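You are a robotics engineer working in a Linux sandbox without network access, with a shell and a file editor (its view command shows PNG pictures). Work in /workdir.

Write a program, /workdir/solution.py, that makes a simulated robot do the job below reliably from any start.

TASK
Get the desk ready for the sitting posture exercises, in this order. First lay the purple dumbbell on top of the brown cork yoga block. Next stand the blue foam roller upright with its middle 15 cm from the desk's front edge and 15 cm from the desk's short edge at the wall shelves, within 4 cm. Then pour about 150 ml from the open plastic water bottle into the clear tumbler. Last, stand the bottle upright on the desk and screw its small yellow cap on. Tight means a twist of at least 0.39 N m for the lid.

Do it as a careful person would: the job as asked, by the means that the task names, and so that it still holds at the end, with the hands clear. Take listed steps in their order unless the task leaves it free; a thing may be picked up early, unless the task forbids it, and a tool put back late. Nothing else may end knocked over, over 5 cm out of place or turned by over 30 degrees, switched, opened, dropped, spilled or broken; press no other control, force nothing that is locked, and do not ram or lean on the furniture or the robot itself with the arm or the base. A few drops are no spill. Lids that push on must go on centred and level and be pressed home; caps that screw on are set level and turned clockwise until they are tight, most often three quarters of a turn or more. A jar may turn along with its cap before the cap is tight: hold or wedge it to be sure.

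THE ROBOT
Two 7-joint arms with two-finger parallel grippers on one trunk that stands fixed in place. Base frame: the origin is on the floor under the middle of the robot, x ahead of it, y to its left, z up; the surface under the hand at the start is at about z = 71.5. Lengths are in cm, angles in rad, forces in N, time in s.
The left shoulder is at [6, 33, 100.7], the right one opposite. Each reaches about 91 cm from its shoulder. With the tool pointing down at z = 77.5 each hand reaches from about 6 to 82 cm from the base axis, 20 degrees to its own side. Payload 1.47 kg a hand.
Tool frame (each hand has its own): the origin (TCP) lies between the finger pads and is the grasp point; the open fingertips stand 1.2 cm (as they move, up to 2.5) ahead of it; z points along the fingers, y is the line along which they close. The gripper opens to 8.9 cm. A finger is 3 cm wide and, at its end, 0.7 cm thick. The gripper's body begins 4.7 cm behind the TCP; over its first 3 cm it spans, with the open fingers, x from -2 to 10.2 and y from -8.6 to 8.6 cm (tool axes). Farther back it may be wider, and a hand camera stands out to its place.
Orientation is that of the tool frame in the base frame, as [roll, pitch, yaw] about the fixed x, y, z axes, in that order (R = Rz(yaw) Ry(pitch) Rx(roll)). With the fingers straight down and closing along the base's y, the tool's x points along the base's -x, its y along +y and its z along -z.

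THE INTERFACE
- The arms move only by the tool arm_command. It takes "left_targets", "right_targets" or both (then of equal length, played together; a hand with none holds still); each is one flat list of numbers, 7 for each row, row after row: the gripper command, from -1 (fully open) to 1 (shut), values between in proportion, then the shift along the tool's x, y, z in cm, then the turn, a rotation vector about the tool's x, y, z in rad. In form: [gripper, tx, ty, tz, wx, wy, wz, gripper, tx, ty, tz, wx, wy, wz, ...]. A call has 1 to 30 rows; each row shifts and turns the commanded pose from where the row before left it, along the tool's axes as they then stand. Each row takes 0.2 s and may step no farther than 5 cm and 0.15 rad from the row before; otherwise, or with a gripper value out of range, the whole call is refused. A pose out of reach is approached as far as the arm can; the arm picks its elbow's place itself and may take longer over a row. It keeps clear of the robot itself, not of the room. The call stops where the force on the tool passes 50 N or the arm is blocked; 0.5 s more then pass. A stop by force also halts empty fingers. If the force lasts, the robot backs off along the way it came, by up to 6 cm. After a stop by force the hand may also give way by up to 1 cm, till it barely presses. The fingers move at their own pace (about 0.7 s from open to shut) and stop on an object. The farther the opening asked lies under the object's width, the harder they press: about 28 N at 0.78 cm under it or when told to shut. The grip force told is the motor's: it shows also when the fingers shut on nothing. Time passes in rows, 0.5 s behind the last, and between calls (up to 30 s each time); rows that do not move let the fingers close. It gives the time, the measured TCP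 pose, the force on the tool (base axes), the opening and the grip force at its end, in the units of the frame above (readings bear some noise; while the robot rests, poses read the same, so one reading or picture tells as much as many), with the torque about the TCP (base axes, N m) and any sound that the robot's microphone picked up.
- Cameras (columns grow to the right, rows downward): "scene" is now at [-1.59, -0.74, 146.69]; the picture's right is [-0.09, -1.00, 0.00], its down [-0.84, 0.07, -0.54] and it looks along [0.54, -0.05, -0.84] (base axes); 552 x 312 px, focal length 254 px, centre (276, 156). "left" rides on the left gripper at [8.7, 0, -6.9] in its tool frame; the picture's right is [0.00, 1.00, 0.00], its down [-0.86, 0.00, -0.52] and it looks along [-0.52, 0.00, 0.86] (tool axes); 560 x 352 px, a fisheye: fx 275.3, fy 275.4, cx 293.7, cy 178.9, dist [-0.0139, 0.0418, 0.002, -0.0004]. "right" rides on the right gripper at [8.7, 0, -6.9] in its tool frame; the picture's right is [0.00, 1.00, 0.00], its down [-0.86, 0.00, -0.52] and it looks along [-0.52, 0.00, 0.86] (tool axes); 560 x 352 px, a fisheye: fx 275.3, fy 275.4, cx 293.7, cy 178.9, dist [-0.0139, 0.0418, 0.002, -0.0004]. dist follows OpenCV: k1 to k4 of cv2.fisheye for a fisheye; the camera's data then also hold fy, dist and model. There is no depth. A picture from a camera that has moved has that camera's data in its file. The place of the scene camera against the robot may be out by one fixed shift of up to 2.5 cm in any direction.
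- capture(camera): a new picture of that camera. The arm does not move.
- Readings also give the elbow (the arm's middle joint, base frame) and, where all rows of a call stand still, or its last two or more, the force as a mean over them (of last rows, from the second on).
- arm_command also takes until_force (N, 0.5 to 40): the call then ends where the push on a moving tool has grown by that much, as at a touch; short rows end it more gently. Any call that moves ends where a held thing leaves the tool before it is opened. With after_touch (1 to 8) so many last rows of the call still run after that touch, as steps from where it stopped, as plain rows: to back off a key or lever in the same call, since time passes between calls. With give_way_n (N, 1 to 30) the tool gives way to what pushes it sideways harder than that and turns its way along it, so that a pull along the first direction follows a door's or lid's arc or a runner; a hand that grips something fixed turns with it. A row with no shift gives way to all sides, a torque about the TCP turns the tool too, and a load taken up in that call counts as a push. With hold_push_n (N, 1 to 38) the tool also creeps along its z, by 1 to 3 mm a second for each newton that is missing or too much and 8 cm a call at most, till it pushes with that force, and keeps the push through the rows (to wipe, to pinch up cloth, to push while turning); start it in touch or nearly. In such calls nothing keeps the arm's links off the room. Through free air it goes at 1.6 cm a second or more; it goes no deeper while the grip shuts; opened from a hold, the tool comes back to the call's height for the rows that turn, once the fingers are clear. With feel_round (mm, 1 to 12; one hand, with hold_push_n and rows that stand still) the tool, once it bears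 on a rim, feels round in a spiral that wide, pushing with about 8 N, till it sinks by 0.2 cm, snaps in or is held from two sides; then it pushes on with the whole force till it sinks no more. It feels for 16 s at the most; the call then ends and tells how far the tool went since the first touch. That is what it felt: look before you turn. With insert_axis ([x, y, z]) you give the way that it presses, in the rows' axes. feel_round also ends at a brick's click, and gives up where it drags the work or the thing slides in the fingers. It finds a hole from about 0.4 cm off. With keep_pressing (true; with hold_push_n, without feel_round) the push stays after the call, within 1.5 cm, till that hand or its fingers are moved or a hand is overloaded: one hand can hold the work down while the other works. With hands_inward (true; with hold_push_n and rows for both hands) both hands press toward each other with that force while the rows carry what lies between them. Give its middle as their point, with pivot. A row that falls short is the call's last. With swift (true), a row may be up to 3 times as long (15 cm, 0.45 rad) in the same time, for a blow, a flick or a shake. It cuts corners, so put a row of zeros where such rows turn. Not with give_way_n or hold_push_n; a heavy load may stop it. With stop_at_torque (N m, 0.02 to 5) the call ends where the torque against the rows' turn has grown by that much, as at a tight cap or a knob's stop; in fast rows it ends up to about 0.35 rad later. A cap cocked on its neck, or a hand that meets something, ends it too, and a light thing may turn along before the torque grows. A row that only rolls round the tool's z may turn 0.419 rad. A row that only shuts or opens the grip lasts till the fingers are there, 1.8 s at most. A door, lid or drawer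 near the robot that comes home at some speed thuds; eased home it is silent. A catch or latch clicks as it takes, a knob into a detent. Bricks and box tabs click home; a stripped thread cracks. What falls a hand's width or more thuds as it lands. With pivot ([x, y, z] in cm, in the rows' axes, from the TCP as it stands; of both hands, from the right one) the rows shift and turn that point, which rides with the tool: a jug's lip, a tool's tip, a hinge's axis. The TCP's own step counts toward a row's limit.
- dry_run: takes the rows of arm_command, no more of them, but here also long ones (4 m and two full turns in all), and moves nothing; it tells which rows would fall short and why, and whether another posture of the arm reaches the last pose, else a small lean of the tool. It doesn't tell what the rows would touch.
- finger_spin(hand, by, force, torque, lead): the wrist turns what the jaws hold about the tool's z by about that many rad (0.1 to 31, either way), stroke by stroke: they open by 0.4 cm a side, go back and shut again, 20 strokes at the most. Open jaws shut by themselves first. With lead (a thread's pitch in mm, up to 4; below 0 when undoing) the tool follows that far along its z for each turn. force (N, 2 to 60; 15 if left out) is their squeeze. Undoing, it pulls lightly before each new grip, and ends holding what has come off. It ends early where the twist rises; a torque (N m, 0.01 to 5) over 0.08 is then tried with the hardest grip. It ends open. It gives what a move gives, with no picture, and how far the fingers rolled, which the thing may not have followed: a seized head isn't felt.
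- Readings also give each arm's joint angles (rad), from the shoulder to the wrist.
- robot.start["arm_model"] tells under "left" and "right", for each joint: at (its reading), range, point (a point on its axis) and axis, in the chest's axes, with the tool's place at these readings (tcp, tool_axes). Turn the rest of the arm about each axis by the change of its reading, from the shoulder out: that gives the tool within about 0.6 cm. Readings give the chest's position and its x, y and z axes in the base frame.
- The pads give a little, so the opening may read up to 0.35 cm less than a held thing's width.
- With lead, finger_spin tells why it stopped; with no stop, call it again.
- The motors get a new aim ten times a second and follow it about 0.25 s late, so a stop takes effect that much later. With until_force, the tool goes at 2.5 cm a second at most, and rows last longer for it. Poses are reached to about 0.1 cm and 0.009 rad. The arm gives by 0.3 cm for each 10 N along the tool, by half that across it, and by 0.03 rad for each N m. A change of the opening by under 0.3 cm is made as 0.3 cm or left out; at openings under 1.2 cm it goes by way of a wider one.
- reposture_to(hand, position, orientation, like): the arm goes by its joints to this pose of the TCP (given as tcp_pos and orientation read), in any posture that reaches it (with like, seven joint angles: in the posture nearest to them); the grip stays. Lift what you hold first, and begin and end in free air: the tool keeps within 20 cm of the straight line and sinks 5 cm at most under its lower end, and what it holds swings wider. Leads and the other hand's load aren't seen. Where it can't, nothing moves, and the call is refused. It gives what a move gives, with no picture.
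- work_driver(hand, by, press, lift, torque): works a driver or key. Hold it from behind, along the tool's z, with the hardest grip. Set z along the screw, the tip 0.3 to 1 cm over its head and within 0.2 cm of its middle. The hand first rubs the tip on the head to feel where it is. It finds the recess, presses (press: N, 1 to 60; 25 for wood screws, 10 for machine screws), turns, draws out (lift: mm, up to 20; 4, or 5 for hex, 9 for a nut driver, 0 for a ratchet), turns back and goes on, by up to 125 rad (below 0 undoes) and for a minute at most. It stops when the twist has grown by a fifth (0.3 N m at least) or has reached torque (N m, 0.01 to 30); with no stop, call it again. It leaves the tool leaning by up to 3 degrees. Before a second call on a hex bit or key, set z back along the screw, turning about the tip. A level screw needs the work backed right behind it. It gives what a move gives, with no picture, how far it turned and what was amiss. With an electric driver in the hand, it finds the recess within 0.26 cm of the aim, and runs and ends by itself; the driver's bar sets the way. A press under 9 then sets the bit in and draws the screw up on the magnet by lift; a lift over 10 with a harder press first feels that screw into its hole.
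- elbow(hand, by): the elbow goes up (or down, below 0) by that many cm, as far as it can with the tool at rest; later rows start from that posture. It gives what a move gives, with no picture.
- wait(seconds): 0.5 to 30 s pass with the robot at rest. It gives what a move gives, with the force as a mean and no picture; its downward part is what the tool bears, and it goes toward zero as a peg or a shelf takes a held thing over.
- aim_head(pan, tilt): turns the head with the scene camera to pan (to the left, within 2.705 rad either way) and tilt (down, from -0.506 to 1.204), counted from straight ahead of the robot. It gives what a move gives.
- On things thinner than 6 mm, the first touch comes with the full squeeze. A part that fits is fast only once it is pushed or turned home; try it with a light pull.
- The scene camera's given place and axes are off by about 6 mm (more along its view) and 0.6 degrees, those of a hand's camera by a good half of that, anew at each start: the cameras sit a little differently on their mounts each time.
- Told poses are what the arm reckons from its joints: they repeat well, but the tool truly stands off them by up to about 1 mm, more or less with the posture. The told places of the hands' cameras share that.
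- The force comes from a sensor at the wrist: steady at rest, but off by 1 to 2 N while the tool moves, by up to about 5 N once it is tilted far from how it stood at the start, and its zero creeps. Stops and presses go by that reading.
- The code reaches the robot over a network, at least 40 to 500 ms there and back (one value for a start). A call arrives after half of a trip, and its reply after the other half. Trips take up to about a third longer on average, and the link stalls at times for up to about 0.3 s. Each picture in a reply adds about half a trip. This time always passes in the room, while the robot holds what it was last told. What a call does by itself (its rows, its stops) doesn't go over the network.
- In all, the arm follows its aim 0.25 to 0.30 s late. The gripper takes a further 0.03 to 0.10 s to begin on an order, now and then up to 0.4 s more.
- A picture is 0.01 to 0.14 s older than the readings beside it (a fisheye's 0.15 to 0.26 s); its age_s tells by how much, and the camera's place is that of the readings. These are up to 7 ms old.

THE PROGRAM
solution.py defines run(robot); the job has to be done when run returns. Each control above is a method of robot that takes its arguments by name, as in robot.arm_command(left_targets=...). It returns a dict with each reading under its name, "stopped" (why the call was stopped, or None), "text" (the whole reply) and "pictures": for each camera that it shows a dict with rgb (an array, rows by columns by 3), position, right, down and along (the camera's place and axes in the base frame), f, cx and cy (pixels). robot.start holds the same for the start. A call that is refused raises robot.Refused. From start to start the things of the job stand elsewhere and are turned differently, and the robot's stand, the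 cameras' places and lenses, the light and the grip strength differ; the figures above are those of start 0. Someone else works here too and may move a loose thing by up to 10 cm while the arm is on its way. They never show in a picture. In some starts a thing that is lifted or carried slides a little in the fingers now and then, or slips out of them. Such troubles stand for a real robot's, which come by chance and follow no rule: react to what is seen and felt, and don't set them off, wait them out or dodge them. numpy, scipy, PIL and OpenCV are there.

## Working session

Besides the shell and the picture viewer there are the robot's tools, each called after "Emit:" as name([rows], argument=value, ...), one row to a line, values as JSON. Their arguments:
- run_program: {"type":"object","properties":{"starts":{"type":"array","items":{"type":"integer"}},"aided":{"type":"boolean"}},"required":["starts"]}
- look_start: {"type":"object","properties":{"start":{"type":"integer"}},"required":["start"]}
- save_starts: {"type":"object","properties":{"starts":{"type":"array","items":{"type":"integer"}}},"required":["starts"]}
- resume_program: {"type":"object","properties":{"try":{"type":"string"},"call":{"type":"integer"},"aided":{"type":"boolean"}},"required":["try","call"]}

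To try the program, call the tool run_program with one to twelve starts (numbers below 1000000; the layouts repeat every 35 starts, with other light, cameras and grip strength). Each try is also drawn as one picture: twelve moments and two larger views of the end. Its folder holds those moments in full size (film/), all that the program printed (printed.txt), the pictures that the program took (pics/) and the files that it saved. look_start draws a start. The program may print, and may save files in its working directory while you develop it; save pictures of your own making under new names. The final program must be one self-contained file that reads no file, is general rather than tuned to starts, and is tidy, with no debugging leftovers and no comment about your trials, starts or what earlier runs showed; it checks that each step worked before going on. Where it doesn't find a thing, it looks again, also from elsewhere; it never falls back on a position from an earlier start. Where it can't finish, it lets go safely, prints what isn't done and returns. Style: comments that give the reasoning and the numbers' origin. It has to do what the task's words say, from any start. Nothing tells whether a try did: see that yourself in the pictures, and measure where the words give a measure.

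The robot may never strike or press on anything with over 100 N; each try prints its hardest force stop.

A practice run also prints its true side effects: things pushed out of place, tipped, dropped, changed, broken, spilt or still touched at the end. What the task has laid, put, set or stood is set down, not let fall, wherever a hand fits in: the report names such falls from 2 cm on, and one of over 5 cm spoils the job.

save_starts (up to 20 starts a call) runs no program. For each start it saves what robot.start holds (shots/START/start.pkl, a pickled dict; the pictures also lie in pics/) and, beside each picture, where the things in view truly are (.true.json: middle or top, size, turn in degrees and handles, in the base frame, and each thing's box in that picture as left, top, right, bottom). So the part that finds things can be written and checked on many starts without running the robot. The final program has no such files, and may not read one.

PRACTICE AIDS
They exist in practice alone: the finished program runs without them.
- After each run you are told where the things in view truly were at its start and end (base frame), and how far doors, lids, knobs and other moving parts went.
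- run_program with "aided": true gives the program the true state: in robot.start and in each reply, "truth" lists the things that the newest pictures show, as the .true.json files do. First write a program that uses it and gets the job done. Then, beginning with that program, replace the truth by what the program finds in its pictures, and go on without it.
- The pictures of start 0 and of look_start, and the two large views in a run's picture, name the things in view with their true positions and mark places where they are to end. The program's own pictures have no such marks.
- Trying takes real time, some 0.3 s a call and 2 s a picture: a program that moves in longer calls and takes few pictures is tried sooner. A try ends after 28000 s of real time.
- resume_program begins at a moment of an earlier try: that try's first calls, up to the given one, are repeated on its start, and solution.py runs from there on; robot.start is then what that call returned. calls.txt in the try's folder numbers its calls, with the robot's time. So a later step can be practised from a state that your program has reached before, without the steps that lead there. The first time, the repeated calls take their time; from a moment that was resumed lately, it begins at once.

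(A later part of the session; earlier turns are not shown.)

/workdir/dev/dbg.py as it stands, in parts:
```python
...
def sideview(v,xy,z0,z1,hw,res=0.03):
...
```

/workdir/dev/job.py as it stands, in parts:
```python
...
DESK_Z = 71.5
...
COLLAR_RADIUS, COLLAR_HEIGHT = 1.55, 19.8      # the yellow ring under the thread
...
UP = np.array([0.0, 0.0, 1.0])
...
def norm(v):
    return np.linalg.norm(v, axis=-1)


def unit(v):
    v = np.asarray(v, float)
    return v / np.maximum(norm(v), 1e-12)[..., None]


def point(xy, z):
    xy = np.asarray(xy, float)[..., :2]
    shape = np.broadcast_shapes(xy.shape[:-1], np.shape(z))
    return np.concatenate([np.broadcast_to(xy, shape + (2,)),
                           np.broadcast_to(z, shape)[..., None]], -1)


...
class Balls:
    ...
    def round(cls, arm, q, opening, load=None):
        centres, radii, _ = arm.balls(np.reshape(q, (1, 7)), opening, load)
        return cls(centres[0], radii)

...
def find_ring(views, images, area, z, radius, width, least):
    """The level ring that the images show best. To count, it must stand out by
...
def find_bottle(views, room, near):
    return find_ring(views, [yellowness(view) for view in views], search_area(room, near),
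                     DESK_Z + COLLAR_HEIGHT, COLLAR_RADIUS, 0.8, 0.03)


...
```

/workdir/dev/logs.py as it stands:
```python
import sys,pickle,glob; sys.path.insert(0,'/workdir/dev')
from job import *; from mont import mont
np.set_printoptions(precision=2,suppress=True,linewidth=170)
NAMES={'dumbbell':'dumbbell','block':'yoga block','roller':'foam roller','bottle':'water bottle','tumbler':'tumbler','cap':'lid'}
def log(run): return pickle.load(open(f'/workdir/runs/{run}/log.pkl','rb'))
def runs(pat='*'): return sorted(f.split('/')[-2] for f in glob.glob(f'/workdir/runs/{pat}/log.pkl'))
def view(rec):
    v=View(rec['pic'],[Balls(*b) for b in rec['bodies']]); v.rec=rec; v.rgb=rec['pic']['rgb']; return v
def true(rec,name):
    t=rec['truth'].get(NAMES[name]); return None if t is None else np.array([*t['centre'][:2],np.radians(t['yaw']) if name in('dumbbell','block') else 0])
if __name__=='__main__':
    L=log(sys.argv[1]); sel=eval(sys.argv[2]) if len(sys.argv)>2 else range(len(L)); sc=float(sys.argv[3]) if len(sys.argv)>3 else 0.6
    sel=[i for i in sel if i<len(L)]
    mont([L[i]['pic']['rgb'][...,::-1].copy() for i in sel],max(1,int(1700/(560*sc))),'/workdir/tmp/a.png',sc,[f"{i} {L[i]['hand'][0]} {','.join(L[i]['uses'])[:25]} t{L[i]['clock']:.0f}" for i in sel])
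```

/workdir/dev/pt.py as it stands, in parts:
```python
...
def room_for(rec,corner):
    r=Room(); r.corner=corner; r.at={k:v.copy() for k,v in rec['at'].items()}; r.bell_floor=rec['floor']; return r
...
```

```bash
cd /workdir; cut -c1-170 runs/017_start0/say.txt | grep -v PRINT; echo; cut -c1-170 runs/017_start3/say.txt | grep -v PRINT
```

```text
[10] saw cap [28.74 -5.    0.  ] [0, 1, 2, 3]
[10] == lay_dumbbell
[24] prepared LayDumbbell left cost 5.9 gap 1.6 [ -0.32  -0.46   0.     1.87  -0.04  -2.19 -18.57   4.17]
[35] took dumbbell width 2.88 unloaded 0.04
[38] weight 9.73 width 2.88
   [49] arm_command stopped in row 18 (left hand): the force on the tool changed by as much as was asked; the 
[49] lowered to -0.03
[54] == stand_roller
[65] prepared StandRoller left cost 0.9 gap 2.5 [ 0.5  -0.22  0.06  0.09 -0.04  0.    0.05]
[74] took roller width 2.09 unloaded 0.18
[77] weight 6.3 width 2.09
   [84] arm_command stopped in row 13 (left hand): the force on the tool changed by as much as was asked; the 
[84] lowered to -0.02
[88] == pour
[114] prepared Pour left cost 3.8 gap 1.9 [-1.35  0.46  0.81  1.35  5.84  7.97]
[126] took bottle width 5.87 unloaded -0.14
[129] weight 2.97 width 5.87
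[136] weight 2.76 width 5.87
[142] tilt 82.5 ml 0 flow 0.0 level [7.38 0.  ] # 30
[142] tilt 83.6 ml 0 flow 0.0 level [7.94 0.  ] # 31
[143] tilt 84.7 ml 0 flow 0.0 level [1.78 0.01] # 32
[144] tilt 85.9 ml 0 flow 0.0 level [1.02 0.01] # 33
[145] tilt 87.0 ml 0 flow 0.0 level [1.34 0.01] # 34
[146] tilt 88.2 ml 23 flow 21.4 level [1.9  0.04] # 35
[147] tilt 88.2 ml 38 flow 16.3 level [2.34 0.06] # 36
[148] tilt 88.2 ml 46 flow 9.0 level [2.58 0.06] # 37
[149] tilt 89.3 ml 56 flow 9.6 level [2.86 0.06] # 38
[150] tilt 90.5 ml 68 flow 13.8 level [3.22 0.06] # 39
[151] tilt 91.6 ml 87 flow 20.3 level [3.74 0.06] # 40
[152] tilt 91.6 ml 102 flow 15.7 level [4.18 0.06] # 41
[153] tilt 91.6 ml 114 flow 12.9 level [4.5  0.07] # 42
[154] tilt 91.6 ml 120 flow 6.5 level [4.66 0.05] # 43
[155] tilt 92.4 ml 126 flow 5.9 level [4.82 0.06] # 44
[156] tilt 93.0 ml 133 flow 8.2 level [5.02 0.06] # 45
[157] tilt 93.0 ml 140 flow 8.3 level [5.22 0.05] # 46
[160] tilt 93.0 ml 148 flow None level [5.42 0.07] # 47
[165] adapt StandBottle None [16.93 21.1   0.27  6.35  1.17]
   [174] arm_command stopped in row 12 (left hand): the force on the tool changed by as much as was asked; the 
[174] lowered to 0.64
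[179] == screw_cap_on
[193] prepared HoldBottle left cost 2.8 gap 1.9 [-0.84  0.46]
   [202] arm_command stopped in row 10 (left hand): the force on the tool changed by as much as was asked; the 
[224] NOT FOUND block [51, 52, 53, 54]
[246] prepared HoldBottle left cost 3.9 gap 1.8 [-0.89  0.45]
[258] took bottle width 6.01 unloaded 0.31
[270] took cap width 3.13 unloaded 0.0
   [280] arm_command stopped in row 8 (right hand): the force on the tool changed by as much as was asked; the 
[280] lowered to 0.59
   [303] arm_command stopped in row 7 (right hand): the force on the tool changed by as much as was asked; the 
[303] lowered to 0.71
[321] NOT FOUND bottle [68]
   [324] arm_command stopped in row 4 (right hand): the force on the tool changed by as much as was asked; the 
[324] lowered to 3.27
[343] NOT FOUND bottle [70]
   [346] arm_command stopped in row 4 (right hand): the force on the tool changed by as much as was asked; the 
[346] lowered to 2.94
   [365] arm_command stopped in row 3 (right hand): the force on the tool changed by as much as was asked; the 
   [371] arm_command stopped in row 7 (left hand): the force on the tool changed by as much as was asked; the c
[392] NOT FOUND block [72, 73, 74, 75]
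[392] NOT FOUND cap [72, 73, 74, 75]
[409] NOT FOUND block [76, 77, 78, 79]
[409] NOT FOUND cap [76, 77, 78, 79]
[425] NOT FOUND block [80, 81, 82, 83]
[425] NOT FOUND cap [80, 81, 82, 83]
[442] NOT FOUND block [84, 85, 86, 87]
[442] NOT FOUND cap [84, 85, 86, 87]

[10] == lay_dumbbell
[29] prepared LayDumbbell left cost 9.6 gap 0.6 [ 0.93 -0.36  0.39  1.1   0.04  4.84 -8.61 11.14]
[29] WRONG block [4] [-0.26  1.84  0.58]
[31] adapt LayDumbbell None [ 0.84 -0.34  0.37  1.71  0.05  3.79 -8.35 10.71]
[34] adapt LayDumbbell near [ 0.84 -0.34  0.37  1.39 -0.01  3.57 -9.11  9.95]
[42] took dumbbell width 2.9 unloaded -0.06
[46] weight 10.03 width 2.87
[52] WRONG block [10] [-0.62  2.   -0.15]
   [56] arm_command stopped in row 17 (left hand): the force on the tool changed by as much as was asked; the 
[56] lowered to 0.05
[62] == stand_roller
[79] prepared StandRoller left cost 1.3 gap 2.5 [-0.14 -0.22 -0.03 -0.76 -1.96 -0.02  0.05]
[91] took roller width 2.05 unloaded -0.14
[94] weight 6.34 width 2.05
   [101] arm_command stopped in row 13 (left hand): the force on the tool changed by as much as was asked; the 
[101] lowered to -0.01
[106] == pour
[140] prepared Pour right cost 4.0 gap 2.0 [-1.1   0.47 -0.69  1.22  0.26  0.4 ]
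   [151] arm_command stopped in row 10 (right hand): the force on the tool changed by as much as was asked; the
[172] NOT FOUND block [22, 23, 24, 25]
[201] prepared Pour right cost 3.0 gap 2.0 [-1.02  0.47 -0.94  1.33 -0.71  4.42]
   [212] arm_command stopped in row 10 (right hand): the force on the tool changed by as much as was asked; the
[232] NOT FOUND block [30, 31, 32, 33]
[260] prepared Pour right cost 3.0 gap 2.0 [-1.15  0.47 -0.96  1.26 -1.97  0.42]
[274] took bottle width 5.87 unloaded 0.2
[277] weight 3.15 width 5.87
[286] weight 3.16 width 5.87
[292] tilt 80.6 ml 0 flow 0.0 level [2.74 0.  ] # 46
[293] tilt 81.7 ml 0 flow 0.0 level [5.54 0.01] # 47
[294] tilt 82.9 ml 0 flow 0.0 level [1.86 0.01] # 48
[296] tilt 84.0 ml 0 flow 0.0 level [2.22 0.01] # 49
[297] tilt 85.2 ml 0 flow 0.0 level [8.3  0.01] # 50
[298] tilt 86.3 ml 0 flow 0.0 level [1.74 0.02] # 51
[300] tilt 87.5 ml 0 flow 0.0 level [2.18 0.03] # 52
[301] tilt 88.6 ml 52 flow 39.8 level [2.74 0.04] # 53
[303] tilt 88.6 ml 72 flow 14.8 level [3.34 0.05] # 54
[304] tilt 89.7 ml 85 flow 9.7 level [3.7  0.04] # 55
[305] tilt 90.9 ml 107 flow 15.3 level [4.3  0.04] # 56
[307] tilt 90.9 ml 121 flow 10.4 level [4.7  0.04] # 57
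[308] tilt 90.9 ml 133 flow 8.4 level [5.02 0.05] # 58
[309] tilt 90.9 ml 136 flow 2.3 level [5.1  0.05] # 59
[311] tilt 91.4 ml 145 flow 6.4 level [5.34 0.04] # 60
[314] tilt 91.4 ml 145 flow None level [5.34 0.06] # 61
[320] adapt StandBottle None [12.04  9.69  1.2   0.16 -0.53]
   [330] arm_command stopped in row 15 (right hand): the force on the tool changed by as much as was asked; the
[330] lowered to 0.02
[335] == screw_cap_on
[349] prepared HoldBottle left cost 3.0 gap 1.7 [-1.07  0.46]
[364] took bottle width 5.87 unloaded 0.73
[379] took cap width 3.14 unloaded -0.2
   [390] arm_command stopped in row 8 (right hand): the force on the tool changed by as much as was asked; the 
[390] lowered to 0.47
   [414] arm_command stopped in row 8 (right hand): the force on the tool changed by as much as was asked; the 
[414] lowered to 0.38
   [437] arm_command stopped in row 5 (right hand): the force on the tool changed by as much as was asked; the 
[437] lowered to 1.08
   [440] arm_command stopped in row 3 (right hand): it sank and bears again, or is held from two sides; the com
   [446] arm_command stopped in row 5 (right hand): the force on the tool changed by as much as was asked; the 
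[446] lowered to 1.13
   [455] arm_command stopped in row 3 (right hand): it sank and bears again, or is held from two sides; the com
   [456] arm_command stopped in row 2 (right hand): the force on the tool changed by as much as was asked; the 
   [462] arm_command stopped in row 2 (left hand): the force on the tool changed by as much as was asked; the c
[486] NOT FOUND block [79, 80, 81, 82]
[486] WRONG bottle [79, 80, 81, 82] [ 0.79 -0.65  0.  ]
[486] NOT FOUND cap [79, 80, 81, 82]
[504] NOT FOUND block [83, 84, 85, 86]
[504] WRONG bottle [83, 84, 85, 86] [ 0.99 -0.55  0.  ]
[504] NOT FOUND cap [83, 84, 85, 86]
[522] NOT FOUND block [87, 88, 89, 90]
[522] WRONG bottle [87, 88, 89, 90] [ 1.04 -0.5   0.  ]
[522] NOT FOUND cap [87, 88, 89, 90]
[541] NOT FOUND block [91, 92, 93, 94]
[541] WRONG bottle [91, 92, 93, 94] [ 1.04 -0.58  0.  ]
[541] NOT FOUND cap [91, 92, 93, 94]
[559] NOT FOUND block [95, 96, 97, 98]
[559] WRONG bottle [95, 96, 97, 98] [ 1.04 -0.56  0.  ]
[559] NOT FOUND cap [95, 96, 97, 98]
```

```bash
cd /workdir; python3 dev/logs.py 017_start0 "[8,12,13,14,15,19,20,21,22,23,25,28,48,49,50,55,56,57,58,59,60,61,62,63,64,65,66,67,68,69]" 0.6
```

```text
(no output)
```

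View /workdir/tmp/a.png

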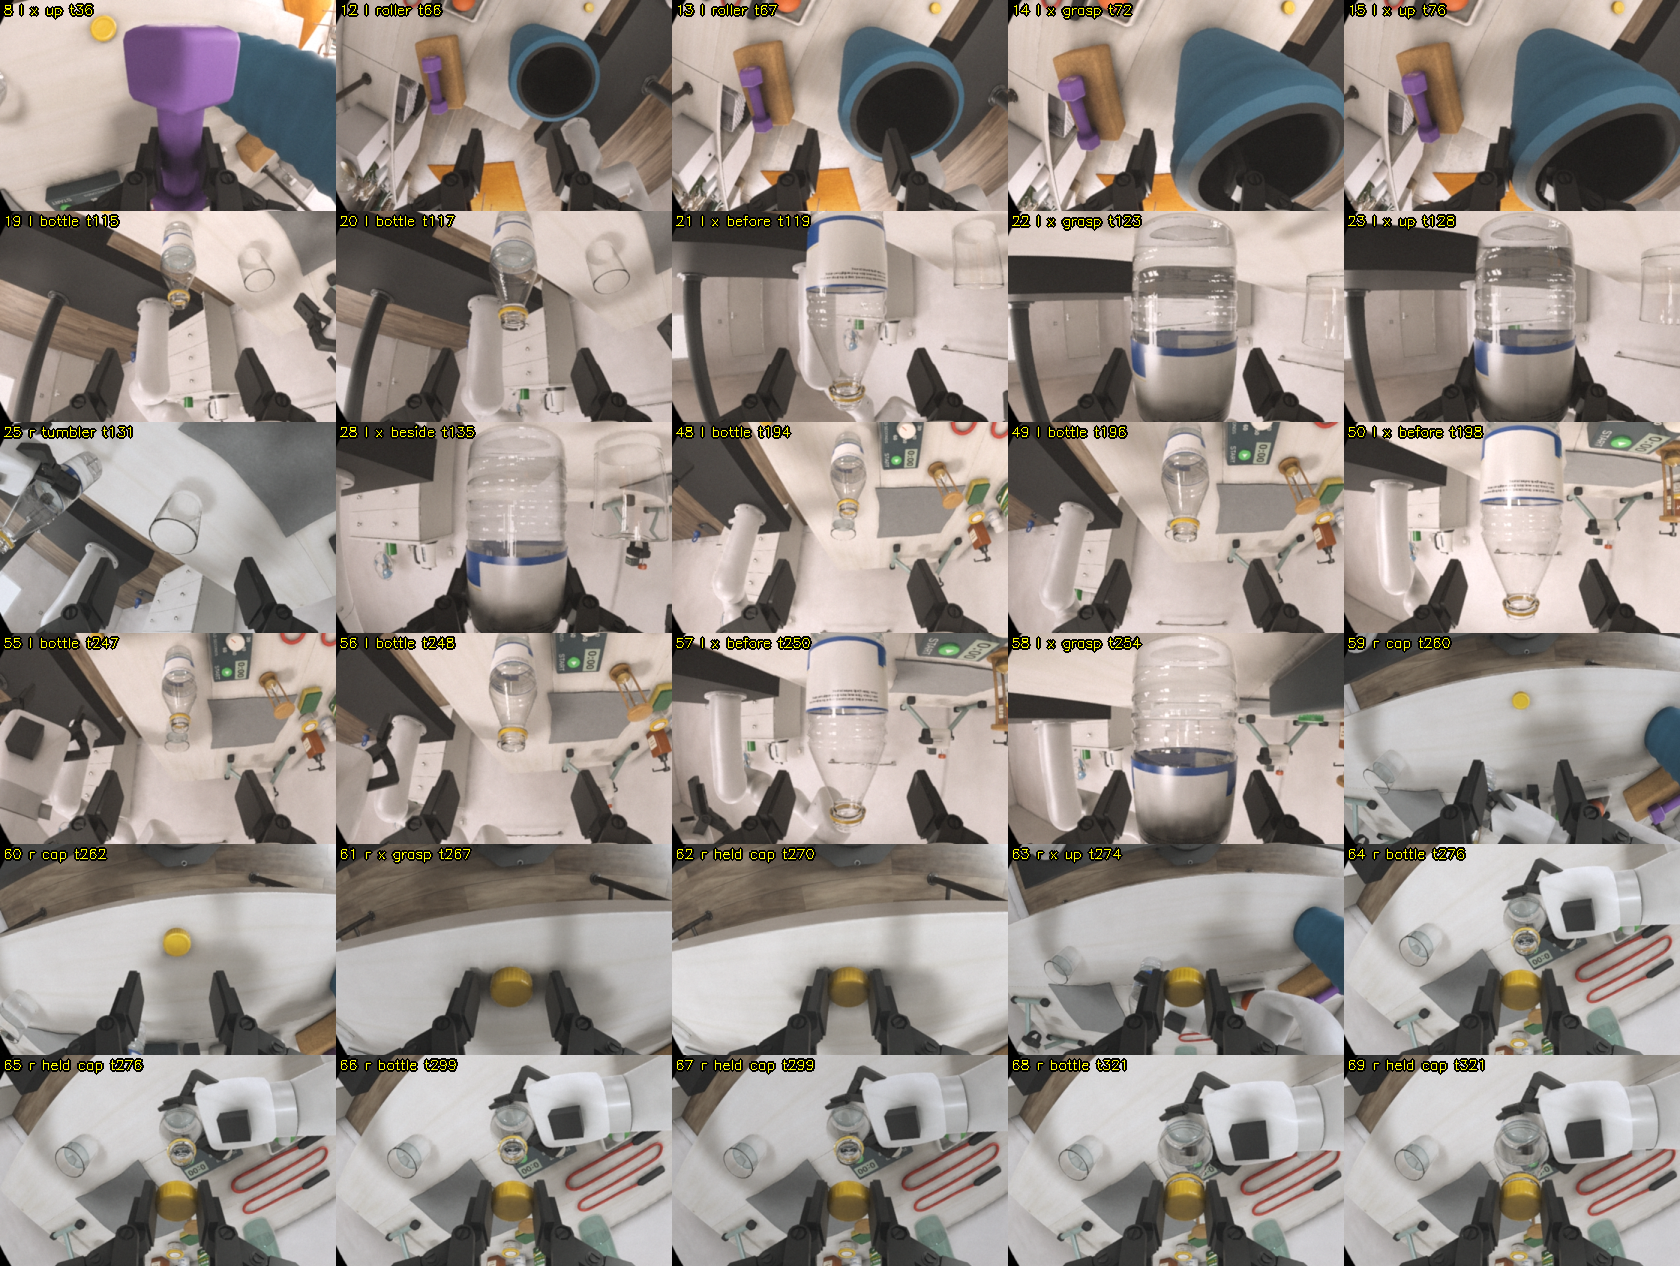

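```bash
cd /workdir/dev; cat > t10.py <<'E'
from logs import *; from pt import room_for; from dbg import sideview
ims=[]
for run in runs('01[57]*'):
    L=log(run)
    for k,rec in enumerate(L):
        if rec['tag'] in('pour','screw_cap_on') and (rec['uses'] in(['bottle'],['x before'])):
            v=view(rec); tr=true(rec,'bottle'); at=find_bottle([v],room_for(rec,rec['corner']),tr)
            d=point(tr,DESK_Z+COLLAR_HEIGHT)-v.position; a=unit(d*(1,1,0)); 
            print(run,k,rec['hand'][0],rec['uses'],'elev %.0f dist %.0f'%(np.degrees(np.arcsin(unit(d)[2])),norm(d)),None if at is None else np.array([(at-tr)@a,(at-tr)@np.cross(UP,a)]),round(find_ring.best,2))
        if rec['tag'] in('pour','screw_cap_on') and rec['uses'] in(['x before'],['x grasp']) and rec['held'].get(rec['hand'],'  ')[0]=='bottle' and len(ims)<6:
            ims.append(sideview(view(rec),true(rec,'bottle'),0,23,4.2,0.03))
cv2.imwrite('/workdir/tmp/a.png',np.hstack(ims))
E
python3 t10.py
```

```text
015_start0 28 l ['bottle'] elev -40 dist 24 [0.46 0.29] 0.65
015_start0 29 l ['bottle'] elev -29 dist 18 [0.77 0.29] 0.17
015_start3 13 r ['bottle'] elev -40 dist 24 [ 0.34 -0.27] 0.58
015_start3 14 r ['bottle'] elev -28 dist 18 [ 0.64 -0.26] 0.27
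017_start0 19 l ['bottle'] elev -40 dist 24 [0.49 0.25] 0.78
017_start0 20 l ['bottle'] elev -28 dist 18 [0.69 0.32] 0.22
017_start0 21 l ['x before'] elev 30 dist 15 [-0.03  0.33] 0.2
017_start0 48 l ['bottle'] elev -41 dist 24 [0.39 0.22] 0.49
017_start0 49 l ['bottle'] elev -28 dist 18 [0.79 0.24] 0.13
017_start0 50 l ['x before'] elev 31 dist 15 [-0.16  0.17] 0.15
017_start0 55 l ['bottle'] elev -39 dist 24 [0.44 0.24] 0.38
017_start0 56 l ['bottle'] elev -28 dist 18 [0.59 0.34] 0.17
017_start0 57 l ['x before'] elev 31 dist 15 [0.05 0.22] 0.17
017_start0 64 r ['bottle'] elev -63 dist 19 [0.04 0.14] 0.28
017_start0 66 r ['bottle'] elev -62 dist 18 [-0.11  0.08] 0.25
017_start0 68 r ['bottle'] elev -58 dist 17 None 0.03
017_start0 70 r ['bottle'] elev -60 dist 17 None 0.03
017_start3 19 r ['bottle'] elev -40 dist 24 [ 0.45 -0.28] 0.65
017_start3 20 r ['bottle'] elev -28 dist 18 [ 0.66 -0.3 ] 0.16
017_start3 21 r ['x before'] elev 30 dist 15 [-0.49 -0.3 ] 0.2
017_start3 27 r ['bottle'] elev -39 dist 24 [ 0.4  -0.27] 0.57
017_start3 28 r ['bottle'] elev -28 dist 18 [ 0.82 -0.23] 0.16
017_start3 29 r ['x before'] elev 30 dist 15 [-0.54 -0.36] 0.15
017_start3 35 r ['bottle'] elev -40 dist 24 [ 0.38 -0.28] 0.59
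017_start3 36 r ['bottle'] elev -28 dist 18 [ 0.73 -0.26] 0.28
017_start3 37 r ['x before'] elev 29 dist 15 [-0.48 -0.36] 0.25
017_start3 62 l ['bottle'] elev -40 dist 24 [0.23 0.04] 0.43
017_start3 63 l ['bottle'] elev -28 dist 18 [0.42 0.03] 0.19
017_start3 64 l ['x before'] elev 30 dist 15 [-0.01  0.02] 0.17
017_start3 71 r ['bottle'] elev -63 dist 19 [ 0.39 -0.27] 0.25
017_start3 73 r ['bottle'] elev -63 dist 18 [ 0.36 -0.23] 0.28
017_start3 75 r ['bottle'] elev -63 dist 18 [ 0.36 -0.26] 0.25
017_start3 77 r ['bottle'] elev -63 dist 18 [ 0.43 -0.23] 0.32
```

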